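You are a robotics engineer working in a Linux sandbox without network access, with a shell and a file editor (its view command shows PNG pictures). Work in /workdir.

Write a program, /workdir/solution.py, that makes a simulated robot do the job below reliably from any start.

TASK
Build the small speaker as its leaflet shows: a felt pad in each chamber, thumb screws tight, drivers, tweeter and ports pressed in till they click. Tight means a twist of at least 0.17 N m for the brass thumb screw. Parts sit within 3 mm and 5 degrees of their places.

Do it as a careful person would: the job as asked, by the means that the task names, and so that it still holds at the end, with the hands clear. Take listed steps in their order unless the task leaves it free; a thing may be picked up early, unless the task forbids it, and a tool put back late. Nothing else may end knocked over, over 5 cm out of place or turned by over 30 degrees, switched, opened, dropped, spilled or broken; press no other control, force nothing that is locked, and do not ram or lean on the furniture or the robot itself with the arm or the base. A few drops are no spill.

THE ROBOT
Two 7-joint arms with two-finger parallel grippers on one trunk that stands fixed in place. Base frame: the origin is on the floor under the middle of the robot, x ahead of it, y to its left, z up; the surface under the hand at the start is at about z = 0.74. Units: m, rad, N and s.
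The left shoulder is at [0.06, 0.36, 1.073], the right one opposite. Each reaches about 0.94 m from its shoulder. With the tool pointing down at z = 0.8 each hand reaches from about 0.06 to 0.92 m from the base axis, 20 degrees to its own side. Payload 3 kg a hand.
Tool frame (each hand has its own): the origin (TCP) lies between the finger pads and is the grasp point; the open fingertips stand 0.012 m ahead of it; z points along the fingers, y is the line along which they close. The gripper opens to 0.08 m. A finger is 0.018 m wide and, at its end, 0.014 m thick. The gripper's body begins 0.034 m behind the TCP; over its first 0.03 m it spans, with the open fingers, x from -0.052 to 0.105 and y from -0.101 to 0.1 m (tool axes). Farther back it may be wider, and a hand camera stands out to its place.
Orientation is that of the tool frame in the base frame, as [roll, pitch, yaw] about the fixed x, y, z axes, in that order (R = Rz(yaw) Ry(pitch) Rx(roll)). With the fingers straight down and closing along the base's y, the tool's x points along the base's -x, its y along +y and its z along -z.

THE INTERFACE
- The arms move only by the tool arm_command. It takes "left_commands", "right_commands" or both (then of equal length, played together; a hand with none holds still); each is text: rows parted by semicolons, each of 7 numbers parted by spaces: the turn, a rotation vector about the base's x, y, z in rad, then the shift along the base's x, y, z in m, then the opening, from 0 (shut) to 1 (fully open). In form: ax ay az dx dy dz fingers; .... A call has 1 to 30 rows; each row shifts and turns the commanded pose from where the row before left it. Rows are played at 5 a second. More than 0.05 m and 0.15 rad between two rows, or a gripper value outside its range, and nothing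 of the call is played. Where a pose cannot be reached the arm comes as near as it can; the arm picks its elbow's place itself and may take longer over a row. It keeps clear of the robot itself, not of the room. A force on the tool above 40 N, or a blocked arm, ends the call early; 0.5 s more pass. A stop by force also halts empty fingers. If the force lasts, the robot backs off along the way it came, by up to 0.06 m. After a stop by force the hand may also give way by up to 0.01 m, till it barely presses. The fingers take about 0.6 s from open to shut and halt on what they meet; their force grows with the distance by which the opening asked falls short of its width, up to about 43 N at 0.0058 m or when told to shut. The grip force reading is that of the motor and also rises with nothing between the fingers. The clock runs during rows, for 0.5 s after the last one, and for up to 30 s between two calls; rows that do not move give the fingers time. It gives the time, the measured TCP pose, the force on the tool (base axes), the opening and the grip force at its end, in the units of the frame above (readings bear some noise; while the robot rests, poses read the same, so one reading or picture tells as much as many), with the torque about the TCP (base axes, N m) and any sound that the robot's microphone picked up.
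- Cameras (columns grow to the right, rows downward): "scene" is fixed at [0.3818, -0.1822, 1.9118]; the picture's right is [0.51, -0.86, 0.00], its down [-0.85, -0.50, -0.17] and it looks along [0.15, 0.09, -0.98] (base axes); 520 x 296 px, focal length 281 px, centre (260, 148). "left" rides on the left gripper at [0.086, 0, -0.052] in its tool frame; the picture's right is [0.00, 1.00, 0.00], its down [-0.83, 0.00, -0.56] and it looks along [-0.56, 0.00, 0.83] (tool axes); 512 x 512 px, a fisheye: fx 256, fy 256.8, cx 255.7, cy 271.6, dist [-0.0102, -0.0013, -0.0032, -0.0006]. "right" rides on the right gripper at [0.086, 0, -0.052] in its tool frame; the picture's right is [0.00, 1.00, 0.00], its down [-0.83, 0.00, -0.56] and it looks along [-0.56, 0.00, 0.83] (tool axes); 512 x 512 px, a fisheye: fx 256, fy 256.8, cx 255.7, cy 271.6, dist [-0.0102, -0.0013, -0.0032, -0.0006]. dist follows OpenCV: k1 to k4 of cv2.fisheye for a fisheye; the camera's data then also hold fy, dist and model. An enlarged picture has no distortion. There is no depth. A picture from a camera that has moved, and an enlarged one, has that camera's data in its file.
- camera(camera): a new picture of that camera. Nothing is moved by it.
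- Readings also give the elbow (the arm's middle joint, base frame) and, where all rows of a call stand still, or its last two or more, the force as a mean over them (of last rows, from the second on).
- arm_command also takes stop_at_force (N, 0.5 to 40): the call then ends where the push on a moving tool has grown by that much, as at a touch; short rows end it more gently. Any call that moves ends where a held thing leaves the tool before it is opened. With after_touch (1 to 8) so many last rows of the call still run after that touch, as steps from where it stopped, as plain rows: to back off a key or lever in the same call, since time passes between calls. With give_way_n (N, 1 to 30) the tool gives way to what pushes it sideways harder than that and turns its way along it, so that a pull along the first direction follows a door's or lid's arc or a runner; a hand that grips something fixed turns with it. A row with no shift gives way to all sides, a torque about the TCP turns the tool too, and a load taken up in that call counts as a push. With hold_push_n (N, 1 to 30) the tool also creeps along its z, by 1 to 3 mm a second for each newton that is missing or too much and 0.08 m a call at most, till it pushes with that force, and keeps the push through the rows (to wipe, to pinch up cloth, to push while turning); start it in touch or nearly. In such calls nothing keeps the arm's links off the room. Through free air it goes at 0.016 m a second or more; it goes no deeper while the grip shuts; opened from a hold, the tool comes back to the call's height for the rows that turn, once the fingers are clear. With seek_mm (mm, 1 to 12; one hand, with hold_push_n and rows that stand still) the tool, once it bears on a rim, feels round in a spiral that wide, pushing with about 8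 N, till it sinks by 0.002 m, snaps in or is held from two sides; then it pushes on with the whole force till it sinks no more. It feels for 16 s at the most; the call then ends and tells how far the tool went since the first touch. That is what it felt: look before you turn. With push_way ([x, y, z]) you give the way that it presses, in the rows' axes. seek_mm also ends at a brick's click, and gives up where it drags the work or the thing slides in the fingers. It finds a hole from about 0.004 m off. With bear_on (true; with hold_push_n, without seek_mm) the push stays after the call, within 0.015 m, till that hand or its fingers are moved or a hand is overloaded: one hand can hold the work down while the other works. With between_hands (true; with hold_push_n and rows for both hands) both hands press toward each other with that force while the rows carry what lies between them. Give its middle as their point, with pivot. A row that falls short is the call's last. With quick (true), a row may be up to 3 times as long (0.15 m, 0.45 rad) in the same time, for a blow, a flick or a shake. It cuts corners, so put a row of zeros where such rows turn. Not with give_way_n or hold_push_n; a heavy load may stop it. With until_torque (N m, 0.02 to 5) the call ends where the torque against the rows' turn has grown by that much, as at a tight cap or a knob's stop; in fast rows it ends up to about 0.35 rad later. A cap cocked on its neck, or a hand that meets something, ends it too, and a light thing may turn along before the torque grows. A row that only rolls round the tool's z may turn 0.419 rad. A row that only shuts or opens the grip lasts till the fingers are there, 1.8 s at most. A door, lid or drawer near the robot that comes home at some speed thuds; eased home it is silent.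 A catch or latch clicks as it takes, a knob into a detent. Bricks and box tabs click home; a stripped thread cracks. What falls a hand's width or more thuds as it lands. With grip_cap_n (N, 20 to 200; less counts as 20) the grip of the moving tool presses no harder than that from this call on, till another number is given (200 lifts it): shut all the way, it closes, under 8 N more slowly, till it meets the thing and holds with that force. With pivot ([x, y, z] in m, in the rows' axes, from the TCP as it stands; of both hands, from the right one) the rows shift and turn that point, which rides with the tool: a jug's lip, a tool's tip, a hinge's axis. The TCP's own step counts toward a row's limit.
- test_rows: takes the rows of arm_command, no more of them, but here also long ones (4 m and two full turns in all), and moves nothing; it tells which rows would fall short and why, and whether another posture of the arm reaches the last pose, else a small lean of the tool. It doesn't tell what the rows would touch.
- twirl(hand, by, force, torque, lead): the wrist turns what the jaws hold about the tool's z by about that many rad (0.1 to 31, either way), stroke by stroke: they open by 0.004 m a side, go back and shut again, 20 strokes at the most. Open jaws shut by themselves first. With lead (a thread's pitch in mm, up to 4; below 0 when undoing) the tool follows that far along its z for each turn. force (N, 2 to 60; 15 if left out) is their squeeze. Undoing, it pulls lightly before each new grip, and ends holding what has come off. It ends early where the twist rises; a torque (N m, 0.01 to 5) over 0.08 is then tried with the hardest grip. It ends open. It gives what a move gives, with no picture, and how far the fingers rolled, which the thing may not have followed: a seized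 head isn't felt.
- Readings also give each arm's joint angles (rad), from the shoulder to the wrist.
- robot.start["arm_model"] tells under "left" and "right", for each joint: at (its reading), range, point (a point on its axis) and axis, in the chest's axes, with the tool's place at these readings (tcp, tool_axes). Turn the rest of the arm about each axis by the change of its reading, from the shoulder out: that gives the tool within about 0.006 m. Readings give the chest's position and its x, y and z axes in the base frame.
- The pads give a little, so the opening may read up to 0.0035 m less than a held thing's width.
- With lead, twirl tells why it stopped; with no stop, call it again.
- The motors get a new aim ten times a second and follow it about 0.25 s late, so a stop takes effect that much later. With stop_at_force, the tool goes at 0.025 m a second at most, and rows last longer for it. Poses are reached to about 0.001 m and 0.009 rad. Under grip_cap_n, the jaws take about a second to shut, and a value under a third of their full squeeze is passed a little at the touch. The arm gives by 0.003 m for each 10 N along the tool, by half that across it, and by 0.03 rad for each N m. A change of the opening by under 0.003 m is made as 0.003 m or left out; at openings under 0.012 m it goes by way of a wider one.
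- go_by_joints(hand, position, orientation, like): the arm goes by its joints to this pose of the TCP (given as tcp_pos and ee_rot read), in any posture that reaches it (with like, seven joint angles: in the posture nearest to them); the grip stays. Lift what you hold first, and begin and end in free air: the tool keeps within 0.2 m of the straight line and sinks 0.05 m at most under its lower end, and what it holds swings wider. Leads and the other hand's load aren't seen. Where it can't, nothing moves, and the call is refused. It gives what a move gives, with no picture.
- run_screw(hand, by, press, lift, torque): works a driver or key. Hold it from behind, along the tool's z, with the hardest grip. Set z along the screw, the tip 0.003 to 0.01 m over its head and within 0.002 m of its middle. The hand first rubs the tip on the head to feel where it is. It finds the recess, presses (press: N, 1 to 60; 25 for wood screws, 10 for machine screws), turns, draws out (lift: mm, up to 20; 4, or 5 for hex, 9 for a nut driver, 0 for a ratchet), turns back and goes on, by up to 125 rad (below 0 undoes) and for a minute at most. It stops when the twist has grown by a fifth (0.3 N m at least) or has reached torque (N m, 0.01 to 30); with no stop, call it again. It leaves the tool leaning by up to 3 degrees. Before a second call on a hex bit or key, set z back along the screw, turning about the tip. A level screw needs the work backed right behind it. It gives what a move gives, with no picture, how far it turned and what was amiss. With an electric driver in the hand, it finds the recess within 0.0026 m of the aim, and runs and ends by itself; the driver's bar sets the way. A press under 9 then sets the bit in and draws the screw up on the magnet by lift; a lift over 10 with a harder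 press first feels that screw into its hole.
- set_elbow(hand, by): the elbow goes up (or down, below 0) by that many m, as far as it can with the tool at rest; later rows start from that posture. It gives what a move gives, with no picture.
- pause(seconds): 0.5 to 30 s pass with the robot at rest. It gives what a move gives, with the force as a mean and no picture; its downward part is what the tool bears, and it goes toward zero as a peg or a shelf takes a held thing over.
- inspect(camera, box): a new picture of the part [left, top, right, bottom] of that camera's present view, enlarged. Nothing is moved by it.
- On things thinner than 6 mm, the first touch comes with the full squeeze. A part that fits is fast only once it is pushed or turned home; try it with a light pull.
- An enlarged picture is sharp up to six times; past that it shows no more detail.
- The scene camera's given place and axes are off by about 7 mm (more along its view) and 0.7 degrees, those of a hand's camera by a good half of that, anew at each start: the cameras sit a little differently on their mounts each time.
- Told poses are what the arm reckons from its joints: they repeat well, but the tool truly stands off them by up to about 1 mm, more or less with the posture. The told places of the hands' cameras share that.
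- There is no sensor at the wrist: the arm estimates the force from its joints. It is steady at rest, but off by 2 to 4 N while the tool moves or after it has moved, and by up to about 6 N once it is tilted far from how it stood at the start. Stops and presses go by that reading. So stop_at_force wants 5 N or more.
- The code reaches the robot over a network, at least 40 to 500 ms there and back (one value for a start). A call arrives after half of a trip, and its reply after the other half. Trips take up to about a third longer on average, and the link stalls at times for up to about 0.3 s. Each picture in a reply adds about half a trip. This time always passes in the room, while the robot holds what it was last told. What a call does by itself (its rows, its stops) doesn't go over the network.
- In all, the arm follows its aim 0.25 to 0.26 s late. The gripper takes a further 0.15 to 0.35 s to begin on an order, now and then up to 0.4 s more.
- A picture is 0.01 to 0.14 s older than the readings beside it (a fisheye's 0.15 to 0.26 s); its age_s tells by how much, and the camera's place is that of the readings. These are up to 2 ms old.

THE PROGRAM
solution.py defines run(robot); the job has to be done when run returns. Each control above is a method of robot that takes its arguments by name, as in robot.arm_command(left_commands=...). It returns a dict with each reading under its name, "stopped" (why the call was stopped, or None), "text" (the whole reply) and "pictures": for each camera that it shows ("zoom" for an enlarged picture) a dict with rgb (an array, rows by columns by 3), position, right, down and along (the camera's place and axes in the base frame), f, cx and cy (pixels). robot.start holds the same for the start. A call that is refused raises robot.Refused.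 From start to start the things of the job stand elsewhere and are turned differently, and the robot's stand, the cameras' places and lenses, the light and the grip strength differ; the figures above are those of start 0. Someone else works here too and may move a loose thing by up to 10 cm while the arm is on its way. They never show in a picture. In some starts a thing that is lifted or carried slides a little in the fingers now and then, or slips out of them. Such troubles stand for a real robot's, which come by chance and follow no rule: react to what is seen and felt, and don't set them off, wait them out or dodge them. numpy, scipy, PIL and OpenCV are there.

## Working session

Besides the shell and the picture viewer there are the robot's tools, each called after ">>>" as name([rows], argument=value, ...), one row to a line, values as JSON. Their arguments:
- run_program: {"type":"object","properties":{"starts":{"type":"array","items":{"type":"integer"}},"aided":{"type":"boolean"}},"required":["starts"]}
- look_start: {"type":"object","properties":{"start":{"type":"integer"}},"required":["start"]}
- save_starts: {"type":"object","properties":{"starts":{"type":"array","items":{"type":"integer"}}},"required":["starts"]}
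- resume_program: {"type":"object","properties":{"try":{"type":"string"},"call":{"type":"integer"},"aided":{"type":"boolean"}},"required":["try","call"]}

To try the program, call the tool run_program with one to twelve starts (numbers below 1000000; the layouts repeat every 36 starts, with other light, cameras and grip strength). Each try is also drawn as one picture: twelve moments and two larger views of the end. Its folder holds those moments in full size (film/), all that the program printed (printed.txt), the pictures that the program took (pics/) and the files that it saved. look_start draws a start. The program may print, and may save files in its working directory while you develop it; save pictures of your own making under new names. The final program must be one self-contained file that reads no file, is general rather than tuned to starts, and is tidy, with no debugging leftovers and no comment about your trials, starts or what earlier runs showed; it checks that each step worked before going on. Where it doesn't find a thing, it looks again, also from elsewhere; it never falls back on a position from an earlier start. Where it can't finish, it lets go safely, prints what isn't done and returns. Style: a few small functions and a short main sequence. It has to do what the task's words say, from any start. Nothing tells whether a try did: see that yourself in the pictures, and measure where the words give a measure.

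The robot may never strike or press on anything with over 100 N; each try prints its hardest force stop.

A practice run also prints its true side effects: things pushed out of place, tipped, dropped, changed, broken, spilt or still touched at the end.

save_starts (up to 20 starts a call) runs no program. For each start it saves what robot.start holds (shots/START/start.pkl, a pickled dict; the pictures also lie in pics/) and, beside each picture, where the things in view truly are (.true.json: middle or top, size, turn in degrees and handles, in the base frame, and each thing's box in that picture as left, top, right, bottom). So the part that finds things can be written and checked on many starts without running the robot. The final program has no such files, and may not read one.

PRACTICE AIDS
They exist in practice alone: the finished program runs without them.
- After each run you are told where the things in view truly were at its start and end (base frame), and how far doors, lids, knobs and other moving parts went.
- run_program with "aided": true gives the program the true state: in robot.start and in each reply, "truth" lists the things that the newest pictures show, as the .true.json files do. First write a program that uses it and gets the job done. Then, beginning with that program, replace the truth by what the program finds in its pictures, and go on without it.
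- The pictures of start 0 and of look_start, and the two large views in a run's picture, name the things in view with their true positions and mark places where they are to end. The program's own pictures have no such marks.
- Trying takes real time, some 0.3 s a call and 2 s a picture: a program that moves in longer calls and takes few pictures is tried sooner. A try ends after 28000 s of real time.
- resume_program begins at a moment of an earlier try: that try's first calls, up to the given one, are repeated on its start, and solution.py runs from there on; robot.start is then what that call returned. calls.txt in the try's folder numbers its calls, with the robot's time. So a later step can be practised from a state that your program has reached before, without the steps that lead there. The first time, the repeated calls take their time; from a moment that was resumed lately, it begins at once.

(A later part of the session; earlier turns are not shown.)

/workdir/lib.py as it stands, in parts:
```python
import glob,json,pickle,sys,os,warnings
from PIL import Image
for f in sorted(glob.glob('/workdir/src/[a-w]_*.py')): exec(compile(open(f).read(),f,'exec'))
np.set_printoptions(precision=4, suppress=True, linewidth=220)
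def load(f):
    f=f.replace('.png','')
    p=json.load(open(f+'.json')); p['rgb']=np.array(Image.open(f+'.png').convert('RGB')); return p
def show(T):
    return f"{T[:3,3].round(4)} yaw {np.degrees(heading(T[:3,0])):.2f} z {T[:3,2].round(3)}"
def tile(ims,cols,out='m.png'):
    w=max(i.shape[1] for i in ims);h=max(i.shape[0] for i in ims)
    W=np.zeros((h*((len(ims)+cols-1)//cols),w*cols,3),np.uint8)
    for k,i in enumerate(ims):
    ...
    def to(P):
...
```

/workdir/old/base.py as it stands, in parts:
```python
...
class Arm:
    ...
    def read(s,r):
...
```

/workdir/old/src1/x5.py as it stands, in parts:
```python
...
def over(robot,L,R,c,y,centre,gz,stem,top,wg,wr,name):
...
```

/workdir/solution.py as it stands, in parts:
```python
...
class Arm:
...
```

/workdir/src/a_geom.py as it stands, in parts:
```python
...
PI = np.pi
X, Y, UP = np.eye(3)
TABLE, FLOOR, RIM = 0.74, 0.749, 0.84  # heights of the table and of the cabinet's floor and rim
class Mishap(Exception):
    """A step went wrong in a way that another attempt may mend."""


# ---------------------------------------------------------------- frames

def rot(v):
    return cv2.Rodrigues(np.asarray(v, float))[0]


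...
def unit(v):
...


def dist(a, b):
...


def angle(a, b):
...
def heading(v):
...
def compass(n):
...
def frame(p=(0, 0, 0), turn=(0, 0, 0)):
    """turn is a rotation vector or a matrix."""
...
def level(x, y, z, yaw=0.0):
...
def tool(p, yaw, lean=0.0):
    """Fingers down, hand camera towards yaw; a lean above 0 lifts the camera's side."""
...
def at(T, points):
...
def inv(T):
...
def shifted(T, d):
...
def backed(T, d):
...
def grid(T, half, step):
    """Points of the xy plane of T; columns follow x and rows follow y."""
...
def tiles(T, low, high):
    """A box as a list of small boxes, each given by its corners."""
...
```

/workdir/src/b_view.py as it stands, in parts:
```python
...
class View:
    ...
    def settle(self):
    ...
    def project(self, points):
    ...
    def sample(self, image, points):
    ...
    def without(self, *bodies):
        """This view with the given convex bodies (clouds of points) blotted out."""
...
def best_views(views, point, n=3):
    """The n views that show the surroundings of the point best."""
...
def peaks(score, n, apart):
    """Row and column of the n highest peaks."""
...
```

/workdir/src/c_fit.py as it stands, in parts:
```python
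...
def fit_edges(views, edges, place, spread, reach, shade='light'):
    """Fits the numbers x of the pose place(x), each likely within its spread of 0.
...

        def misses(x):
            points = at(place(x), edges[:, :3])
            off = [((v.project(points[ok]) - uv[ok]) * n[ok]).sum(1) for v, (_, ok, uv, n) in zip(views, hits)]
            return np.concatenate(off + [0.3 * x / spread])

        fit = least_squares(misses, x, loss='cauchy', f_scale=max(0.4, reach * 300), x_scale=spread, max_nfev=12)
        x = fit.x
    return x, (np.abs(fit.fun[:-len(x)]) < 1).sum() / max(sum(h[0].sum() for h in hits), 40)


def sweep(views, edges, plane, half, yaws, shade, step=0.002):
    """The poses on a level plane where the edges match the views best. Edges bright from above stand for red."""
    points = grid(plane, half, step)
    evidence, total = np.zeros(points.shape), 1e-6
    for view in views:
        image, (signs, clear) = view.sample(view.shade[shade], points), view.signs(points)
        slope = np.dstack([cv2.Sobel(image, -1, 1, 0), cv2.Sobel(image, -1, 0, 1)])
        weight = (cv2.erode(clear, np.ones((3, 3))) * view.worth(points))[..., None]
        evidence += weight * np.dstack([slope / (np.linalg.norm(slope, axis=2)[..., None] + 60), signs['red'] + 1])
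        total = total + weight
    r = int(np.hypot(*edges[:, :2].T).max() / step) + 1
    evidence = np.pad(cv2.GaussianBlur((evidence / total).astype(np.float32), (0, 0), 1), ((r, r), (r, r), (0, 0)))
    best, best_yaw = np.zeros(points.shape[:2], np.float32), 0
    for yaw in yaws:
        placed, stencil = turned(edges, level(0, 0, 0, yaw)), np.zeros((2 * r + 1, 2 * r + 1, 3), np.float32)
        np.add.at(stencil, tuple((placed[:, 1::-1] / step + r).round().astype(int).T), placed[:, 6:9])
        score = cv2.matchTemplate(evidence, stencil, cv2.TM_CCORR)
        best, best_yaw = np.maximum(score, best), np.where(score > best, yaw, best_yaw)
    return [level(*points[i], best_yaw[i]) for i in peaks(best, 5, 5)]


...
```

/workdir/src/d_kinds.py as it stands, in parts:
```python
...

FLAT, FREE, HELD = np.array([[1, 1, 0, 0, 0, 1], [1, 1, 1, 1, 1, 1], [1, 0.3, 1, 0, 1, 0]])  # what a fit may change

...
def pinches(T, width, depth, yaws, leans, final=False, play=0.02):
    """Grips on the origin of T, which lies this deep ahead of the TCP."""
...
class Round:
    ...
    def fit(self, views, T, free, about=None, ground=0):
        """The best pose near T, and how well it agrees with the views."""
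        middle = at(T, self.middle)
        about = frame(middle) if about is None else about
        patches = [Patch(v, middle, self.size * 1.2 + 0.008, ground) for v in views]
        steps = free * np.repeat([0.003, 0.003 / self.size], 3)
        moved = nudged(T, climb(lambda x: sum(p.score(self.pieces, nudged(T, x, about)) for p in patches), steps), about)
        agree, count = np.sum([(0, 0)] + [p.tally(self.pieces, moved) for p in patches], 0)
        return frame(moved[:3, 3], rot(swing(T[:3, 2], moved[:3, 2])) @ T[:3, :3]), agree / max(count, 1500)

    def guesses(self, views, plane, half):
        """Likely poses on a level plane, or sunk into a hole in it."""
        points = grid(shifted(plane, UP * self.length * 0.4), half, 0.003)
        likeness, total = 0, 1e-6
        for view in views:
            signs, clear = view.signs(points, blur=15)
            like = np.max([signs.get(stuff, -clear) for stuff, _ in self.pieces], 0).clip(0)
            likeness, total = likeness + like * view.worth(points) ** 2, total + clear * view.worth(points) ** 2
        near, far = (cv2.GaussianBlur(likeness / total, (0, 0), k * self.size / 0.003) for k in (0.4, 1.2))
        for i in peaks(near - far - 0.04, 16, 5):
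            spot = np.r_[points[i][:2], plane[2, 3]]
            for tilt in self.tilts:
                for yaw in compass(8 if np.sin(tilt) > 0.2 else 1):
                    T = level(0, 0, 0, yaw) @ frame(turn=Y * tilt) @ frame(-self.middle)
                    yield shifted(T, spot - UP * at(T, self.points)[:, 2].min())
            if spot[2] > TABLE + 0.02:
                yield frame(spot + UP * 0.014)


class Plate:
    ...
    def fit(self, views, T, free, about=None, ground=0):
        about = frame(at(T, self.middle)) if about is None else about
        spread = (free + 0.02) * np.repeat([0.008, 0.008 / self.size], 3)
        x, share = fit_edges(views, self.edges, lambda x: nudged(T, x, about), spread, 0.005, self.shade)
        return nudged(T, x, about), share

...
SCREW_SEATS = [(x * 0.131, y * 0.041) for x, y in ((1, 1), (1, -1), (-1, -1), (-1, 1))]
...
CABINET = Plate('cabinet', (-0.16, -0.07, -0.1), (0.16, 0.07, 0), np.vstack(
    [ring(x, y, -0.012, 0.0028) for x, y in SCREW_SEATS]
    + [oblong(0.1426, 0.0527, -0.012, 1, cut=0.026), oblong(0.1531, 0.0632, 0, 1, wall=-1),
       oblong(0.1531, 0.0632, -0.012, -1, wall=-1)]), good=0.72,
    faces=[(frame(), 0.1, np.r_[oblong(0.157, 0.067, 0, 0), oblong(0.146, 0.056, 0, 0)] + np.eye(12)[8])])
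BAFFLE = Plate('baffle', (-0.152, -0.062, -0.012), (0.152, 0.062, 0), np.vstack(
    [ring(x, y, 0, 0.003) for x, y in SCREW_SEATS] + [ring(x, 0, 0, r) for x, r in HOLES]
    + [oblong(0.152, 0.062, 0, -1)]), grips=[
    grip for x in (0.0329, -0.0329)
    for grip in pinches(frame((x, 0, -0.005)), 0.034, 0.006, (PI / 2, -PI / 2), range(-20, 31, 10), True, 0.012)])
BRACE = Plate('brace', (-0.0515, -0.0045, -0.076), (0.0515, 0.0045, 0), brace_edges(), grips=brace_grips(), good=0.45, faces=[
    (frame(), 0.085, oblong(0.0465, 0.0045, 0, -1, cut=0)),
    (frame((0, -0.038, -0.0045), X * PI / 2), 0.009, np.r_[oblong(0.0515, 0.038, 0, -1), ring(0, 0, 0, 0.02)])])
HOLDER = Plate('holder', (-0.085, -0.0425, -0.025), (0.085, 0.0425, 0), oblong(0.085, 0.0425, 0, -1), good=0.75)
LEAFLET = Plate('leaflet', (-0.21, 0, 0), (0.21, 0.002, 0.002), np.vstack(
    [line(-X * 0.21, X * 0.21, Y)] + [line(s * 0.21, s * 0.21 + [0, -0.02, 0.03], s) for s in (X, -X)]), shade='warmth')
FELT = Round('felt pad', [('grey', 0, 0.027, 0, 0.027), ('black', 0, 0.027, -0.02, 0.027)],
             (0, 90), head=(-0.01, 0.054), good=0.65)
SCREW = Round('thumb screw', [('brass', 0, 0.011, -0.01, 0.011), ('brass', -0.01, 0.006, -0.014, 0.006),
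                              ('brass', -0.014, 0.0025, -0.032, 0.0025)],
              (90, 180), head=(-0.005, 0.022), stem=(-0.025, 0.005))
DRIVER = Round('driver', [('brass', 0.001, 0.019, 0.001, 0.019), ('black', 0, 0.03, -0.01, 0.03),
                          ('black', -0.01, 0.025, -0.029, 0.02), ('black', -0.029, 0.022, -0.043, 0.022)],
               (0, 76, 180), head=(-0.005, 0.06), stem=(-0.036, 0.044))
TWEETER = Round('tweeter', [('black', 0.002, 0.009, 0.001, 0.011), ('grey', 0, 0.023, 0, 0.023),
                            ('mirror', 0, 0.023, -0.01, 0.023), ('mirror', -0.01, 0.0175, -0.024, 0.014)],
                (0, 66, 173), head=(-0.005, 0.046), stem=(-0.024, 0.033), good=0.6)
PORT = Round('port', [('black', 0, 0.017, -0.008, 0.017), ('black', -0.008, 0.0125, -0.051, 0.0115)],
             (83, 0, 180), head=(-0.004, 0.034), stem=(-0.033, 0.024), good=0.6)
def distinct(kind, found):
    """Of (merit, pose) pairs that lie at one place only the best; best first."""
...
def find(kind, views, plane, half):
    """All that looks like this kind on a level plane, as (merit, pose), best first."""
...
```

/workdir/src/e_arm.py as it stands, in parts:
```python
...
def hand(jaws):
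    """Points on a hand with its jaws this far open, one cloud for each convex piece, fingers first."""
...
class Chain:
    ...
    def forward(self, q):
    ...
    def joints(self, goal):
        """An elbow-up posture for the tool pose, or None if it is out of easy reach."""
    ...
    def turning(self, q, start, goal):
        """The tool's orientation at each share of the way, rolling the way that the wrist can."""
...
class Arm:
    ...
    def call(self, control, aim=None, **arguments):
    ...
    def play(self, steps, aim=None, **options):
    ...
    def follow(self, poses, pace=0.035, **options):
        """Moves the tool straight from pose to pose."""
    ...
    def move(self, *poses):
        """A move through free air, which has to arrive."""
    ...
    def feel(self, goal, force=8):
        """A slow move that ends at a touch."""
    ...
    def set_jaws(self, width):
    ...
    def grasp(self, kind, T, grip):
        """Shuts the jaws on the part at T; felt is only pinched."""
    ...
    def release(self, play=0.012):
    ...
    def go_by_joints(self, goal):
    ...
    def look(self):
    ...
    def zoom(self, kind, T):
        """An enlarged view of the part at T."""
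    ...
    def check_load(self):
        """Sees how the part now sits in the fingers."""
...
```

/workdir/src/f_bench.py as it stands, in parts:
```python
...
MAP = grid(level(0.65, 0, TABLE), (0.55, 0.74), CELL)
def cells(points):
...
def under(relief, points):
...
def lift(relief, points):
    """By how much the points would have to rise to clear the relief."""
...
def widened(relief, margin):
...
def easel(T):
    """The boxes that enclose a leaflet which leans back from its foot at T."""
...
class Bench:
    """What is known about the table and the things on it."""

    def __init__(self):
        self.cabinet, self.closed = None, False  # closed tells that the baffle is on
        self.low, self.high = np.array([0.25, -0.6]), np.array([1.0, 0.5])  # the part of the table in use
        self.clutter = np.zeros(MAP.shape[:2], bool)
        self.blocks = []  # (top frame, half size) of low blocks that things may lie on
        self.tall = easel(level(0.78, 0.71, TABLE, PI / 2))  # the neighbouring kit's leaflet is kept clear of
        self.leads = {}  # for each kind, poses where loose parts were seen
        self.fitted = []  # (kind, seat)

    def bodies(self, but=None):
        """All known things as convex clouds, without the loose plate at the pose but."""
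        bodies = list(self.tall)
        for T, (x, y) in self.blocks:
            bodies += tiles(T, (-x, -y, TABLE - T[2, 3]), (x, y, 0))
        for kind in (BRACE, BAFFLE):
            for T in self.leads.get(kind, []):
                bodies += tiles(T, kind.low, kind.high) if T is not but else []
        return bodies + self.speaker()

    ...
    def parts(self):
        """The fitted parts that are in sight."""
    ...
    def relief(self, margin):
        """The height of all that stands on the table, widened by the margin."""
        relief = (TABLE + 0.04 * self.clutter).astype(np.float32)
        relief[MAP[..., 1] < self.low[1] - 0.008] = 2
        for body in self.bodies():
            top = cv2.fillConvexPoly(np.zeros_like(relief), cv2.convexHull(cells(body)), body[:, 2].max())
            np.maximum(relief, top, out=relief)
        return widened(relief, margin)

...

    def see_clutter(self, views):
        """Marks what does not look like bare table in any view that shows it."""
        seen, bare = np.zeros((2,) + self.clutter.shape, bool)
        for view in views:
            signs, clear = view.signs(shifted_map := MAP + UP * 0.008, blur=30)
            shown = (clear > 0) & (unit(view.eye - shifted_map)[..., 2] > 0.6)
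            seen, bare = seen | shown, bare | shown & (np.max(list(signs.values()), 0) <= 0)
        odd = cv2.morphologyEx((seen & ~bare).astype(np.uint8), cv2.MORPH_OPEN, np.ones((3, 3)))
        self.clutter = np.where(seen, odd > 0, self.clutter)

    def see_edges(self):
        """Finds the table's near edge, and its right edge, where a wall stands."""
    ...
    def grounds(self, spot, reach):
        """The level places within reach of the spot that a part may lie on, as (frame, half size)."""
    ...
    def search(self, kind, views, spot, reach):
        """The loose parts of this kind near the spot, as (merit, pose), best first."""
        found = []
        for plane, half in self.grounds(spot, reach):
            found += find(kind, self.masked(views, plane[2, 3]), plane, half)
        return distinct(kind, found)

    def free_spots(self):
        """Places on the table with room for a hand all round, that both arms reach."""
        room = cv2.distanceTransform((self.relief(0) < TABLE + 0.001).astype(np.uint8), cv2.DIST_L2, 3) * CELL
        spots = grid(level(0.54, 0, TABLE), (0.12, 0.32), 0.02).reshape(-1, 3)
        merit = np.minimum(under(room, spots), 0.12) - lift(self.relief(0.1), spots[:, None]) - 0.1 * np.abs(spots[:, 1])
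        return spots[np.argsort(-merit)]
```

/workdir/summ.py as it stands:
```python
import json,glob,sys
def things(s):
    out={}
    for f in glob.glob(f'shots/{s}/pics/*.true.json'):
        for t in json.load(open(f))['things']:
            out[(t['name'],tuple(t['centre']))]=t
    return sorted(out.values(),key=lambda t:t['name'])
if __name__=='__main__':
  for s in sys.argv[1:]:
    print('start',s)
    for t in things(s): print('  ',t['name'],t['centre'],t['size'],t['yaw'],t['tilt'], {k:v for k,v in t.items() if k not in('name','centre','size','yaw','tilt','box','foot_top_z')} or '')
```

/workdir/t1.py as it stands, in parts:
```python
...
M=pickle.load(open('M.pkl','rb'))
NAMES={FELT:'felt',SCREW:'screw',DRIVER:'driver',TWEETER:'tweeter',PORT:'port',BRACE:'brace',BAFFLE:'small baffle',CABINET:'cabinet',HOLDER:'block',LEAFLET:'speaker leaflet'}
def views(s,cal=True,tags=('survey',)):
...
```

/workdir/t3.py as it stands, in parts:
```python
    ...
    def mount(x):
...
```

```bash
cd /workdir && python3 - <<'EOF'
s=open('src/c_fit.py').read()
a=s.index("        def misses(x):"); b=s.index("def sweep")
s=s[:a]+'''        def misses(x):
            points = at(place(x), edges[:, :3])
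            return np.concatenate([((v.project(points[ok]) - uv[ok]) * n[ok]).sum(1) for v, (_, ok, uv, n) in zip(views, hits)])

        soft = max(0.4, reach * 300)
        x = least_squares(lambda x: np.r_[soft * np.arctan(misses(x) / soft), 0.3 * x / spread], x, x_scale=spread, max_nfev=12).x
    return x, (np.abs(misses(x)) < 1).sum() / max(sum(seen.sum() for seen, *_ in hits), 40)


'''+s[b:]
s=s.replace("return [level(*points[i], best_yaw[i]) for i in peaks(best, 5, 5)]","return [frame(points[i], plane[:3, :3] @ rot(UP * best_yaw[i])) for i in peaks(best, 5, 5)]")
open('src/c_fit.py','w').write(s)
s=open('src/d_kinds.py').read()
s=s.replace("""FLAT, FREE, HELD = np.array([[1, 1, 0, 0, 0, 1], [1, 1, 1, 1, 1, 1], [1, 0.3, 1, 0, 1, 0]])  # what a fit may change""",
"""# How freely a fit may shift and turn a thing that lies flat, that lies anyhow, and that is in the fingers.
FLAT, FREE, HELD = np.array([[1, 1, 0.05, 0.02, 0.02, 1], [1, 1, 1, 1, 1, 1], [1, 0.3, 1, 0.1, 1, 0.2]])""")
s=s.replace("steps = free * np.repeat","steps = free * (free > 0.25) * np.repeat").replace("spread = (free + 0.02) * np.repeat","spread = free * np.repeat")
open('src/d_kinds.py','w').write(s)
s=open('src/f_bench.py').read()
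s=s.replace('''    def __init__(self):
        self.cabinet, self.closed''','''    def __init__(self, arms):
        self.arms, self.views = arms, []
        self.cabinet, self.closed''')
s=s.replace('''    def bodies(self, but=None):
        """All known things as convex clouds, without the loose plate at the pose but."""''','''    def other(self, arm):
        return self.arms[arm is self.arms[0]]

    def bodies(self):
        """All known things as convex clouds; small loose parts count as clutter."""''')
s=s.replace("bodies += tiles(T, kind.low, kind.high) if T is not but else []","bodies += tiles(T, kind.low, kind.high)")
a=s.index("        relief = (TABLE + 0.04"); b=s.index("    def see_clutter")
s=s[:a]+'''        relief = np.full(self.clutter.shape, TABLE, np.float32)
        for body in sorted(self.bodies(), key=lambda body: body[:, 2].max()):
            cv2.fillConvexPoly(relief, cv2.convexHull(cells(body)), body[:, 2].max())
        relief[self.clutter & (relief < TABLE + 0.001)] = TABLE + 0.04
        relief[MAP[..., 1] < self.low[1] - 0.008] = 2
        return widened(relief, margin)

    def masked(self, views, ground=TABLE, height=0.0):
        """The views without all that is known to stand higher than this over the ground."""
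        bodies = [body.clip([-9, -9, ground], 9) for body in self.bodies() if body[:, 2].max() > ground + height + 0.004]
        return [view.without(*bodies) for view in views]

'''+s[b:]
s=s.replace('''        for view in views:
            signs, clear = view.signs(shifted_map := MAP + UP * 0.008, blur=30)
            shown = (clear > 0) & (unit(view.eye - shifted_map)[..., 2] > 0.6)
''','''        for view in self.masked(views):
            signs, clear = view.signs(MAP + UP * 0.008, blur=30)
            shown = (clear > 0) & (unit(view.eye - MAP)[..., 2] > 0.6)
''')
a=s.index("        found = []\n        for plane, half in self.grounds"); b=s.index("    def free_spots")
s=s[:a]+'''        found = []
        for plane, half in self.grounds(spot, reach):
            ground = plane[2, 3]
            shown = self.masked(views, ground, 0.4 * kind.length)
            for merit, T in find(kind, shown, plane, half)[:6]:
                askew, better = kind.fit(best_views(shown, at(T, kind.middle)), T, FREE, ground=ground)
                found.append((better - 0.12, askew) if better > merit + 0.12 else (merit, T))
        return distinct(kind, found)

'''+s[b:]
open('src/f_bench.py','w').write(s)
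EOF
cat > src/g_move.py <<'EOF'
# ---------------------------------------------------------------- choosing poses and getting there

def options(bench, arm, poses, shapes, costs, slack=0.0, margin=0.003):
    """Yields (cost, index, pose) for the poses that the arm can take, cheapest first.

    shapes gives the points that must stay clear for each pose; to that end it may be raised by up to slack."""
    tight, roomy, ranked = bench.relief(margin), bench.relief(margin + 0.01), []
    for i, (T, shape, cost) in enumerate(zip(poses, shapes, costs)):
        lean, stretch = angle(T[:3, 2], -UP), arm.chain.stretch(T)
        if lean < 1.1 and stretch < 0.81:
            points = at(T, shape)
            rise = max(lift(tight, points) + 0.0015, 0)
            cost += 2 * lean + 20 * max(stretch - 0.72, 0) + 0.5 * abs(T[1, 3] - arm.home[1, 3]) + 30 * rise
            cost += 0.6 * (lift(roomy, points) > rise + 0.002) + 0.15 * T[0, 0]
            ranked += [(cost, i, shifted(T, UP * rise))] if rise <= slack else []
    return (option for option in sorted(ranked, key=lambda option: option[:2]) if reaches(arm, option[2], tight))


def reaches(arm, T, relief):
    """Whether the arm gets to the pose with its elbow and wrist clear."""
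    q = arm.chain.joints(T)
    return q is not None and lift(relief, (arm.chain.forward(q)[1][3:5, None] + 0.07 * np.r_[X, -X, Y, -Y, -UP].reshape(5, 3))).max() < 0


def cheapest(choices, what):
    """choices pairs each arm with its options. Returns the arm, the index and the pose of the best."""
    firsts = [(cost, arm, i, T) for arm, ranked in choices for cost, i, T in islice(ranked, 1)]
    if not firsts:
        raise Mishap(f'no hand gets to {what}')
    return min(firsts, key=lambda first: first[0])[1:]


def route(bench, arm, goal):
    """Corners of the way to the goal. It avoids tall things; with a load, also the speaker and the table's edge."""
    ends, tall = (arm.aim[:2, 3], goal[:2, 3]), bench.relief(0.12)
    if bench.cabinet is None or dist(*ends) < 0.05:
        return np.array(ends)
    ring = at(bench.cabinet, [(x, y, 0) for x in (-0.21, -0.1, 0, 0.1, 0.21) for y in (-0.12, 0, 0.12) if y or abs(x) > 0.2])
    small = arm.load is not None and arm.load is not BAFFLE

    def cost(corners):
        way = np.vstack([np.linspace(a, b, int(dist(a, b) / 0.01) + 2) for a, b in zip(corners, corners[1:])])
        inside = (np.abs(at(inv(bench.cabinet), np.insert(way, 2, 0, axis=1))[:, :2]) < (0.19, 0.1)).all(1)
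        far = np.abs(np.linalg.norm(way - arm.chain.points[0, :2], axis=1) - 0.53) > 0.23
        return (1 + 20 * (far | (under(tall, way) > 0.92)) + 5 * small * (inside | (way[:, 0] < bench.low[0] + 0.09))).sum()

    return min((np.array([ends[0], *via, ends[1]]) for n in range(3) for via in product(ring[:, :2], repeat=n)), key=cost)


def travel(bench, arm, goal, alone=True):
    """Takes the hand to the goal over all that is in the way; a load is carried low."""
    if alone:
        park(bench, bench.other(arm))
    corners = route(bench, arm, goal)
    lengths = np.r_[0, np.cumsum(np.linalg.norm(np.diff(corners, axis=0), axis=1) + 1e-6)]
    orientation, turn = arm.chain.turning(arm.q, arm.aim, goal)
    shares = np.linspace(0, 1, int(max(lengths[-1] / 0.028, turn / 0.13)) + 2)
    poses = [frame([*(np.interp(s * lengths[-1], lengths, c) for c in corners.T), 0], orientation(s)) for s in shares]
    relief, shape = np.clip(bench.relief(0.025), TABLE + (0.045 if arm.load else 0.11), 1.02), arm.shape()
    heights = np.array([lift(relief, at(T, shape)) + 0.015 for T in poses])
    heights = np.maximum(np.convolve(heights, [1], 'same'), np.maximum(np.r_[heights[1:], 0], np.r_[0, heights[:-1]]))
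    heights = np.maximum(heights, arm.aim[2, 3] + (goal[2, 3] - arm.aim[2, 3]) * (shares ** 4 if arm.load else shares))
    heights = np.minimum(np.maximum.accumulate(heights), np.maximum.accumulate(heights[::-1])[::-1])
    poses = [shifted(T, UP * z) for T, z in zip(poses, heights)]
    arm.move(poses[0], *poses, poses[-1], goal)


def park(bench, arm):
    if dist(arm.p, arm.home[:3, 3]) > 0.02:
        travel(bench, arm, arm.home, alone=False)
    if np.abs(arm.q - arm.chain.joints(arm.home)).max() > 0.3:
        arm.go_by_joints(arm.home)


EOF
cat > src/h_look.py <<'EOF'
# ---------------------------------------------------------------- finding things

def look_from(bench, eye, yaw=PI, arms=None):
    """A view from as near the given place as a hand camera gets."""
    spots = grid(frame(eye), 0.16, 0.04).reshape(-1, 3)
    poses = [tool(p + UP * (up - 0.052), yaw) @ frame(-X * 0.086) for p in spots for up in (0, 0.05)]
    costs = [30 * dist(at(T, (0.086, 0, -0.052)), eye) for T in poses]
    arm, _, T = cheapest([(arm, options(bench, arm, poses, [arm.shape()] * len(poses), costs, margin=0.03))
                          for arm in arms or bench.arms], 'a place to look from')
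    travel(bench, arm, T)
    return arm, arm.look()


def look_round(bench, spot):
    """Two views of the spot, from its left and its right."""
    eye = np.r_[spot[:2], max(spot[2] + 0.2, 0.99)]
    arm, first = look_from(bench, eye + (0, 0.07, 0))
    return [first, look_from(bench, eye - (0.03, 0.07, 0), arms=[arm])[1]]


def survey(bench):
    """Views of the whole table; each survey takes them from other places."""
    shift = np.random.default_rng(len(bench.views)).uniform(-0.04, 0.04, 3) * bool(bench.views)
    views = []
    for arm, (a, b) in zip(bench.arms, ((0.36, 0.1), (-0.36, -0.1))):
        for x, y in ((0.34, a), (0.64, a), (0.64, b), (0.34, b)):
            views.append(look_from(bench, shift + (x, y, 1.1), arms=[arm])[1])
        points = grid(level(0.55, 0, TABLE), (0.2, 0.42), 0.01)
        arm.camera.wood = np.median(np.vstack([v.sample(v.tint, points)[v.sample(v.clear, points) > 0.99] for v in views[-4:]]), 0)
    bench.views = bench.views[-8:] + views
    return views


def calibrate(bench, arm, views):
    """Finds the cabinet and, from three sides of it, how the camera sits on its mount."""
    middle, outward = bench.cabinet[:3, 3], heading(bench.cabinet[:3, 3] - arm.chain.points[0])
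    views = [look_from(bench, at(tool(middle + UP * 0.13, outward + yaw), (0.07, 0, -0.052)), outward + yaw, [arm])[1]
             for yaw in (3.6, 1.8, 0.1)]
    guess = next(CABINET.guesses(views, level(*middle[:2], TABLE), 0.14), bench.cabinet)

    def place(x, sunk):
        arm.camera.mount = x[3:] + [0, 0, sunk, 0, 0, 0]
        for view in views:
            view.settle()
        return guess @ level(x[0], x[1], 0, x[2])

    spread = [0.02, 0.02, 0.05, 0.004, 0.004, 0.008, 0.004, 0.004, 0.004]
    x, share, sunk = max(((*fit_edges(views, CABINET.edges, lambda x: place(x, sunk), spread, 0.006), sunk)
                          for sunk in (-0.012, -0.006, 0, 0.006)), key=lambda fit: fit[1])
    bench.cabinet = place(x, sunk)
    if share < CABINET.good:
        raise Mishap('the cabinet was not made out')


def best_found(kind, found, n=1):
    if len(found) < n or found[n - 1][0] < kind.good:
        raise Mishap(f'the {kind.name} was not found')
    return [T for _, T in found[:n]]


def learn_bench(bench):
    """Looks the table over and finds the big things on it."""
    bench.cabinet, bench.blocks, bench.leads = None, [], {}
    views, table, half = survey(bench), level(0.63, 0, TABLE), (0.38, 0.5)
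    bench.cabinet = next(CABINET.guesses(views, table, half))
    leaflet, = best_found(LEAFLET, find(LEAFLET, bench.masked(views), level(0.88, 0, TABLE), 0.15))
    bench.tall += easel(level(*leaflet[:2, 3], TABLE, heading(leaflet[:3, 0])))
    for arm in bench.arms[::-1]:
        calibrate(bench, arm, views)
    for view in views:
        view.settle()
    baffle, = best_found(BAFFLE, find(BAFFLE, bench.masked(views), shifted(table, UP * 0.022), half))
    bench.leads[BAFFLE] = [baffle]
    bench.blocks.append((shifted(baffle, -UP * 0.012), (0.048, 0.055)))
    a, b = best_found(BRACE, find(BRACE, bench.masked(views), table, half), 2)
    bench.leads[BRACE] = [a, b]
    bench.blocks.append((level(*(a[:2, 3] + b[:2, 3]) / 2, TABLE + 0.027, heading(a[:3, 0])), (0.065, 0.05)))
    bench.blocks += [(T, HOLDER.high[:2]) for merit, T in find(HOLDER, bench.masked(views), table, half)[:1] if merit > HOLDER.good]
    bench.see_clutter(views)
    bench.see_edges()


def locate(bench, kind):
    """The pose of a loose part of this kind: where one was last seen, or else anywhere on the table."""
    for doubt in (0, 0, 0.1, 0.2):
        if not bench.leads.get(kind):
            views = survey(bench) if kind in bench.leads else bench.views[-8:]
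            found = bench.search(kind, views, np.array([0.6, 0, TABLE]), 0.7)
            bench.leads[kind] = [T for merit, T in found[:5] if merit > kind.good - doubt - 0.1]
        while bench.leads[kind]:
            spot = at(bench.leads[kind].pop(0), kind.middle)
            views = look_round(bench, spot)
            for merit, T in bench.search(kind, views, spot, 0.13):
                middle = at(T, kind.middle)
                if merit > kind.good - doubt and all(dist(middle, at(known, kind.middle)) > 0.015 for known in bench.leads[kind]):
                    bench.see_clutter([view.without(at(T, 1.25 * (kind.points - kind.middle) + kind.middle)) for view in views])
                    bench.clutter[np.linalg.norm(MAP[..., :2] - middle[:2], axis=2) < min(kind.size, 0.04) + 0.006] = False
                    return T
    raise Missing(f'no loose {kind.name} was found')


def sight(bench, arm):
    """Finds the speaker afresh from where the hand is; if it has been moved far, from higher up."""
    kind, old = BAFFLE if bench.closed else CABINET, bench.cabinet
    load = [at(arm.T @ arm.held, arm.load.points)] if arm.load else []
    T, merit = kind.fit([arm.look().without(*bench.parts(), *load)], level(*old[:2, 3], RIM, heading(old[:3, 0])), FLAT)
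    if merit < kind.good:
        views = look_round(bench, old[:3, 3]) if not arm.load else [look_from(bench, old[:3, 3] + UP * 0.3, arms=[arm])[1]]
        guesses = [old, *CABINET.guesses(views, level(*old[:2, 3], TABLE), 0.14)]
        T, merit = max((kind.fit(views, guess, FLAT) for guess in guesses), key=lambda fit: fit[1])
        bench.cabinet = T @ level(0, 0, 0, PI * (T[:3, 0] @ old[:3, 0] < 0)) if merit > 0.45 else old
        return False
    bench.cabinet = T
    return True


EOF
cat > src/i_carry.py <<'EOF'
# ---------------------------------------------------------------- fetching a part

def picks(bench, arm, kind, T, grips):
    """Yields (cost, grip) for the grips that the arm can take on the part at T."""
    costs = [0.5 * angle(grip.G[:3, 2], -UP) * grip.final for grip in grips]
    for cost, i, pose in options(bench, arm, [T @ g.G for g in grips], [np.vstack(hand(g.jaws)) for g in grips], costs, 0.004):
        yield cost, grips[i]._replace(G=inv(T) @ pose)


def rough_grips(kind, T):
    """Grips across a small part however it lies, good only for moving it."""
    middle = at(T, kind.middle)
    grips = pinches(inv(T) @ frame(middle), 2 * kind.size, 0.002, compass(24), (-20, 0, 20, 40), play=0.006)
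    return [grip._replace(width=0) for grip in grips if np.ptp(at(inv(grip.G), kind.points)[:, 1]) < 0.07]


def depth(kind, seat):
    """How far below the rim the seated part ends."""
    return kind.length - seat[2, 3]


def placings(bench, arm, kind, held, jaws, seats):
    """Yields (cost, seat, turned seat) for the ways in which the arm can put a part that it holds so."""
    ways = [(seat, seat @ level(0, 0, 0, turn)) for seat in seats for turn in kind.turns]
    poses = [bench.cabinet @ turned_seat @ inv(held) for _, turned_seat in ways]
    costs = [3 * dist(at(T, X * 0.086)[:2], bench.cabinet[:2, 3]) for T in poses]
    slack = max(0.006, depth(kind, seats[0]) - 0.012)
    for cost, i, _ in options(bench, arm, poses, [np.vstack(hand(round(jaws, 3)))] * len(poses), costs, slack):
        yield cost, *ways[i]


def apart(first, second):
    """Whether two hands can have these grips at once."""
    a, b = ([at(grip.G, piece) for width in (grip.width, grip.jaws) for piece in hand(width)[:6]]
            + [at(grip.G, np.vstack(hand(0)[6:]))] for grip in (first, second))
    gap = lambda p, q: cKDTree(np.vstack(p)).query(np.vstack(q), distance_upper_bound=0.02)[0].min()
    return gap(a[-1:], b) > 0.009 and gap(a, b[-1:]) > 0.009 and gap(a, b) > 0.003


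def meeting(bench, giver, first, second):
    """A pose of the part, over a free place, at which the other hand can take it over; or None."""
    taker, relief = bench.other(giver), bench.relief(0.02)
    across = unit(first.G[:3, 2] - second.G[:3, 2])
    down = unit(np.cross(np.cross(across, first.G[:3, 2] + second.G[:3, 2] - 0.05 * first.G[:3, 0]), across))
    side = Y * np.sign(taker.home[1, 3])
    R = np.c_[side, -UP, np.cross(side, -UP)] @ np.array([across, down, np.cross(across, down)])
    shape = np.vstack([at(grip.G, np.vstack(hand(grip.jaws))) for grip in (first, second)])
    poses = []
    for spot, yaw, pitch in product(bench.free_spots()[:90:9], (0, 0.5, -0.5), (0, -0.4)):
        P = frame(spot, rot(UP * yaw) @ rot(Y * pitch) @ R)
        poses.append((abs(yaw) + abs(pitch), shifted(P, UP * (lift(np.maximum(relief, TABLE + 0.04), at(P, shape)) + 0.025))))
    for _, P in sorted(poses, key=lambda pose: 0.05 * pose[0] + pose[1][2, 3]):
        if P[2, 3] < 1.1 and all(reaches(arm, backed(P @ grip.G, back), relief)
                                 for arm, grip in ((giver, first), (taker, second)) for back in (0, 0.06)):
            return P
    return None


def plan(bench, kind, T, seats):
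    """Which arm takes the part with which grip, and the second grip and the meeting if it is handed over."""
    def best(grips, n):
        found = [(cost, arm, grip) for arm in bench.arms for cost, grip in islice(picks(bench, arm, kind, T, grips), n)]
        return sorted(found, key=lambda pick: pick[0])

    def seating(arm, grip):
        return next(placings(bench, arm, kind, inv(grip.G), grip.width + 0.012, seats), [np.inf])[0]

    finals = [grip for grip in kind.grips if grip.final]
    cost, arm, grip = min([(cost + seating(arm, grip), arm, grip) for cost, arm, grip in best(finals, 5)]
                          + [(np.inf, None, None)], key=lambda way: way[0])
    if cost < np.inf:
        return arm, grip, None
    others = best([grip for grip in kind.grips if not grip.final], 6)
    for _, arm, grip in others if kind is not FELT else []:
        seconds = (g for g in sorted(finals, key=lambda g: g.G[2, 2]) if angle(g.G[:3, 2], grip.G[:3, 2]) > 1.2 and apart(grip, g))
        for second in islice(seconds, 3):
            if seating(bench.other(arm), second) < np.inf and (P := meeting(bench, arm, grip, second)) is not None:
                return arm, grip, (second, P)
    for _, arm, grip in best(kind.grips, 1) or best(rough_grips(kind, T), 1):
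        return arm, grip._replace(final=False), None
    raise Mishap(f'no hand gets to the {kind.name}')


def pick(bench, arm, kind, T, grip):
    """Takes the part at T, after a last look that it is still there."""
    arm.jaws, arm.let_go_at = grip.jaws, T
    travel(bench, arm, backed(T @ grip.G, 0.05))
    view = arm.zoom(kind, T) if isinstance(kind, Round) else arm.look()
    bottom = at(T, kind.points)[:, 2].min()
    seen, merit = kind.fit(bench.masked([view], bottom, 0.8 * kind.length), T, FLAT)
    if merit < kind.good - 0.2:
        raise Mishap(f'the {kind.name} is no longer there')
    goal = seen @ grip.G
    arm.move(backed(goal, 0.025))
    arm.feel(goal)
    if dist(arm.p, goal[:3, 3]) > 0.004:
        raise Mishap(f'the hand met something on its way to the {kind.name}')
    arm.grasp(kind, seen, grip)
    arm.move(shifted(arm.aim, 0.03 * (seen[:3, 2] if seen[2, 2] > 0.75 else UP)))


def hand_over(bench, giver, second, P):
    """Passes the load to the other hand, which it returns."""
    taker, kind = bench.other(giver), giver.load
    travel(bench, giver, P @ inv(giver.held))
    giver.check_load()
    P = giver.T @ giver.held
    taker.jaws, goal = second.jaws, P @ second.G
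    travel(bench, taker, backed(goal, 0.06), alone=False)
    taker.move(backed(goal, 0.02))
    taker.feel(goal)
    giver.play(STILL[:1], giver.aim)
    taker.grasp(kind, P, second)
    giver.release(0.02)
    giver.let_go_at = None
    giver.move(shifted(backed(giver.aim, 0.05), 0.03 * goal[:3, 2]))
    giver.move(backed(giver.aim, 0.04))
    park(bench, giver)
    return taker


def lay_down(bench, arm):
    """Puts the load down on a free place."""
    shape = arm.shape()
    poses = [tool(spot + UP * (shape[:, 2].max() + 0.002), yaw) for spot in bench.free_spots()[:60:5] for yaw in compass(8)]
    costs = np.arange(len(poses)) / 50 + np.random.default_rng(int(1e5 * arm.p[2])).random(len(poses))
    _, _, T = cheapest([(arm, options(bench, arm, poses, [shape] * len(poses), costs, 0.03, 0.015))], 'a free place')
    travel(bench, arm, shifted(T, UP * 0.025))
    arm.feel(T, force=6)
    arm.release(0.02)


def fetch(bench, kind, seats):
    """Returns an arm that holds a part of this kind ready for one of the seats."""
    T = locate(bench, kind)
    arm, grip, passing = plan(bench, kind, T, seats)
    pick(bench, arm, kind, T, grip)
    if passing:
        return hand_over(bench, arm, *passing)
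    if not grip.final:
        raise Mishap(f'the {kind.name} has to be laid down elsewhere first')
    return arm


EOF
cat > src/j_steps.py <<'EOF'
# ---------------------------------------------------------------- fitting a part

def insert(bench, arm, seats):
    """Sets the load into the handiest of the seats and lets go."""
    kind = arm.load
    _, _, seat = next(placings(bench, arm, kind, arm.held, arm.width + 0.012, seats), (0, 0, None))
    if seat is None:
        raise Mishap(f'no hand gets to a seat for the {kind.name}')
    entry = depth(kind, seat) + 0.004
    seated = lambda up: shifted(bench.cabinet @ seat @ inv(arm.held), UP * up)
    for _ in range(4):
        travel(bench, arm, seated(entry + (0.07 if kind is BAFFLE else 0.015)))
        arm.check_load()
        if not sight(bench, arm):
            continue
        rise = max(lift(bench.relief(0.003), at(seated(0), np.vstack(hand(round(arm.width + 0.012, 3))))), 0)
        arm.move(seated(max(entry, rise)))
        arm.feel(seated(rise - 0.003))
        proud = lambda: arm.p[2] - seated(rise)[2, 3] > 0.005
        if proud() and kind is not FELT:
            arm.play(STILL, hold_push_n=8, seek_mm=4, push_way=[0, 0, -1])
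            arm.feel(shifted(arm.aim, UP * (seated(rise - 0.003)[2, 3] - arm.p[2]))) if proud() else None
        if not proud():
            return arm.release()
    raise Mishap(f'the {kind.name} does not go into its seat')


def hover(bench, kind, seat, jaws, point):
    """Brings a hand over the point of the seated part and checks that the part is there.

    Returns the arm and its pose with the fingertips at that point."""
    poses = [tool(at(bench.cabinet @ seat, point) + UP * 0.012, yaw) for yaw in compass(24)]
    arm, i, _ = cheapest([(arm, options(bench, arm, poses, [np.vstack(hand(jaws))] * 24, [
        3 * dist(at(T, X * 0.086)[:2], bench.cabinet[:2, 3]) + dist(T, arm.T) for T in poses], 0.004)) for arm in bench.arms], 'its seat')
    arm.jaws = 0.07
    travel(bench, arm, shifted(poses[i], UP * 0.05))
    if kind is not BAFFLE and not sight(bench, arm):
        return hover(bench, kind, seat, jaws, point)
    T = bench.cabinet @ seat
    view = arm.zoom(kind, T) if isinstance(kind, Round) else arm.look()
    seen, merit = kind.fit([view.without(*bench.parts())], T, FLAT, ground=RIM)
    if merit < 0.3 or dist(seen[:3, 3], T[:3, 3]) > 0.004:
        raise Mishap(f'the {kind.name} is not in its seat')
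    arm.jaws = jaws
    goal = frame(at(seen, point) + UP * 0.012, poses[i][:3, :3])
    arm.move(shifted(goal, UP * 0.02), shifted(goal, UP * 0.02))
    return arm, goal


def press(bench, kind, seat):
    """Presses on the part's rim with the fingertips till it is home; those that click have to."""
    jaws = {DRIVER: 0.05, TWEETER: 0.028}.get(kind, 0.0)
    arm, goal = hover(bench, kind, seat, jaws, X * 0.033 * (kind is BAFFLE))
    arm.feel(shifted(goal, -UP * 0.008), force=6)
    if not -0.003 < arm.p[2] - goal[2, 3] < 0.008:
        raise Mishap(f'the {kind.name} is not in its seat')
    for force in (12, 22, 30) if isinstance(kind, Round) else (10,):
        arm.play(STILL * 5, hold_push_n=force)
        if 'snap' in arm.text:
            return
    if abs(arm.p[2] - goal[2, 3]) > 0.003:
        raise Mishap(f'the {kind.name} does not go home')


def tighten(bench, kind, seat):
    """Turns the screw in till the twist on it is well over the 0.17 N m that count as tight."""
    arm, goal = hover(bench, kind, seat, 0.034, -UP * 0.01)
    arm.feel(goal)
    for _ in range(5):
        arm.call('twirl', hand=arm.side, by=31, force=60, torque=0.22, lead=0.8)
        if 'torque asked for' in arm.text:
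            return
    raise Mishap(f'the {kind.name} does not tighten')


def check_chamber(bench, kind, seat):
    """Looks that a felt pad lies on the chamber's floor."""
    floor = shifted(bench.cabinet @ seat, -UP * kind.length)
    views = look_round(bench, floor[:3, 3])
    found = find(kind, bench.masked(views, FLOOR), floor, 0.035)
    if not any(merit > 0.35 and abs(at(inv(floor), at(T, kind.middle))[0]) < 0.035 for merit, T in found):
        raise Mishap(f'the {kind.name} is not in its chamber')


# ---------------------------------------------------------------- the job

LEAFLET_STEPS = [  # the part, its seats in the cabinet's frame, and what finishes and checks it there
    (BRACE, [level(x, 0, -0.015, PI / 2) for x in (0.0385, -0.0385)], press),
    (FELT, [level(x, 0, -0.071) for x in (0.085, 0, -0.085)], check_chamber),
    (BAFFLE, [frame()], press),
    (SCREW, [level(x, y, 0.019) for x, y in SCREW_SEATS], tighten),
    (DRIVER, [level(x, 0, 0.01) for x in (0.074, -0.074)], press),
    (TWEETER, [level(0, 0, 0.01)], press),
    (PORT, [level(x, 0, 0.008) for x in (0.1275, -0.1275)], press)]


def free_hands(bench):
    """Lays down what is held, opens the jaws and takes the hands up."""
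    for arm in sorted(bench.arms, key=lambda arm: arm.load is not None):
        try:
            if arm.load:
                lay_down(bench, arm)
            elif arm.opening < arm.jaws + 0.003 and arm.jaws == 0:
                arm.set_jaws(float(arm.opening) + 0.015)
        except Mishap:
            if arm.load:
                arm.feel(shifted(arm.aim, -UP * 0.14), force=6)
                arm.release() if arm.load else None
        arm.follow([backed(arm.aim, 0.05)]) if arm.p[2] < 1 else None


def install(bench, kind, seats, finish):
    """Fills the seats with parts of this kind; what goes wrong is tried again."""
    seats = list(seats)
    for _ in range(len(seats) + 12):
        for arm in bench.arms:
            arm.let_go_at = None
        try:
            insert(bench, fetch(bench, kind, seats), seats)
        except Mishap as why:
            print(f'Trying again, as {why}.')
            free_hands(bench)
        for T in [arm.let_go_at for arm in bench.arms if arm.let_go_at is not None][:1]:
            i = int(np.argmin([dist(at(bench.cabinet, seat[:3, 3])[:2], T[:2, 3]) for seat in seats]))
            if dist(at(bench.cabinet, seats[i][:3, 3])[:2], T[:2, 3]) < 0.05 and finished(bench, kind, seats[i], finish):
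                bench.fitted.append((kind, seats.pop(i)))
            else:
                bench.leads[kind].insert(0, T)
        if not seats:
            return
    raise Missing(f'a {kind.name} could not be fitted')


def finished(bench, kind, seat, finish):
    try:
        finish(bench, kind, seat)
        bench.closed |= kind is BAFFLE
        return True
    except Mishap as why:
        print(f'Trying again, as {why}.')
        free_hands(bench)
        return False


def retry(step, *arguments):
    for _ in range(3):
        try:
            return step(*arguments)
        except Mishap as why:
            failure = why
    raise Missing(failure)


def run(robot):
    bench = Bench([Arm(robot, 'left'), Arm(robot, 'right')])
    try:
        retry(learn_bench, bench)
        for kind, seats, finish in LEAFLET_STEPS:
            install(bench, kind, seats, finish)
        print('The speaker is built.')
    except (Missing, Mishap) as why:
        left = [f'{len(seats) - sum(k is kind for k, _ in bench.fitted)} x {kind.name}' for kind, seats, _ in LEAFLET_STEPS]
        print(f'Not finished, as {why}. Still to fit: {", ".join(item for item in left if item[0] != "0")}.')
        free_hands(bench)
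    for arm in bench.arms:
        park(bench, arm)
EOF
python3 - <<'EOF'
s=open('/workdir/src/a_geom.py').read()
s=s.replace('''mend."""
''','''mend."""


class Missing(Exception):
    """A step cannot be done."""
''')
open('/workdir/src/a_geom.py','w').write(s)
EOF
cat > tp.py <<'EOF'
from lib import *
from summ import things
class FR:
    def __init__(s,st): s.start=st
NAMES={FELT:'felt',SCREW:'screw',DRIVER:'driver',TWEETER:'tweeter',PORT:'port',BRACE:'brace',BAFFLE:'small baffle',CABINET:'cabinet'}
def pose(kind,t):
    c=np.array(t['centre']); y=np.radians(t['yaw'])
    if isinstance(kind,Plate): return level(*c,y)@frame(-kind.middle)
    T=level(0,0,0,y+PI)@frame(turn=Y*np.radians(t['tilt']))@frame(-kind.middle)
    T=shifted(T,c); 
    return T if t['tilt']==2 else shifted(T,UP*(TABLE-at(T,kind.points)[:,2].min()))
def world(s):
    st=pickle.load(open(f'shots/{s}/start.pkl','rb')); r=FR(st)
    b=Bench([Arm(r,'left'),Arm(r,'right')]); tt=things(s)
    P={k:[pose(k,t) for t in tt if n in t['name']] for k,n in NAMES.items()}
    b.cabinet=P[CABINET][0]; baf=P[BAFFLE][0]; b.leads={BAFFLE:[baf],BRACE:list(P[BRACE])}
    b.tall+=easel(level(baf[0,3]+0.085,0.02,TABLE,PI/2)); b.low=np.array([0.27,-0.59])
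    a,c=P[BRACE]; b.blocks=[(shifted(baf,-UP*0.012),(0.048,0.055)),(level(*(a[:2,3]+c[:2,3])/2,TABLE+0.027,heading(a[:3,0])),(0.065,0.05))]
    return b,P
def clutter(b,P):
    m=np.zeros(b.clutter.shape,np.uint8)
    for k in (FELT,SCREW,DRIVER,TWEETER,PORT):
        for T in P[k]: cv2.fillConvexPoly(m,cv2.convexHull(cells(at(T,k.points))),1)
    b.clutter=m>0
deg=lambda T:int(round(np.degrees(angle(T[:3,2],-UP))))
if __name__=='__main__':
  for s in map(int,sys.argv[1:]):
    b,P=world(s); out=[]; t00=time.time()
    for kind,seats,fin in LEAFLET_STEPS:
        seats=list(seats)
        while P[kind]:
            T=P[kind].pop(0); clutter(b,P); t0=time.time()
            if kind in b.leads: b.leads[kind].pop(0)
            try:
                arm,g,ps=plan(b,kind,T,seats); d=f"{arm.side[0]}{deg(T@g.G)}"
                if ps: arm=b.other(arm); g,M=ps; d+=f">{deg(M@g.G)}@{M[2,3]:.2f}"
                if not g.final: d+=' RELAY'; i=0
                else:
                    c,seat,ts=next(placings(b,arm,kind,inv(g.G),g.width+0.012,seats)); i=[x is seat for x in seats].index(True)
                    G=b.cabinet@ts@g.G; d+=f"/{deg(G)}+{max(0,lift(b.relief(0.003),at(G,np.vstack(hand(round(g.width+0.012,3))))))*1000:.0f}"
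            except Mishap as e: d='FAIL'; i=0
            seat=seats.pop(i)
            p=at(b.cabinet@seat,0*X)+UP*0.002
            if kind is not FELT and not any(a.chain.joints(tool(p,y)) is not None for a in b.arms for y in (PI,1,-1)): d+=' NOFINISH'
            b.fitted.append((kind,seat)); out.append(f"{kind.name[:2]}:{d}"+(f"({time.time()-t0:.0f}s)" if time.time()-t0>6 else ''))
        b.closed|=kind is BAFFLE
    print(s,f'{time.time()-t00:.0f}s',' '.join(out),flush=True)
EOF
timeout 550 python3 tp.py 0 1 2
```

```text
0 10s br:l0/0+0 br:l0/0+0 fe:l0/0+72 fe:l0/0+72 fe:l30/30+75 ba:r10/10+0 th:r0>45@0.87/0+0 th:r0 RELAY th:r0>45@0.87/0+0 th:r15>52@0.87/0+0 dr:r0/0+1 dr:r0/0+1 tw:r20/20+4 po:r8>38@0.86/0+13 po:r22>53@0.89/0+13
1 6s br:l0/0+0 br:l0/0+0 fe:l0/0+72 fe:l0/0+69 fe:l10/10+71 ba:l20/20+0 th:r0>45@0.87/0+0 th:r0>45@0.87/0+0 th:r0>45@0.87/0+0 th:r0>45@0.87/0+0 dr:l0/0+1 dr:r0/0+1 tw:r0/0+1 po:r33 RELAY po:r7>45@0.88/0+21
2 8s br:l0/0+0 br:l0/0+0 fe:l0/0+72 fe:l0/0+69 fe:l10/10+71 ba:l0/0+0 th:r0 RELAY th:r0>45@0.87/0+0 th:r0>45@0.87/0+0 th:r0>45@0.87/0+0 dr:r0/0+1 dr:r0/0+1 tw:r0/0+1 po:r33 RELAY po:r7>45@0.88/0+21
```

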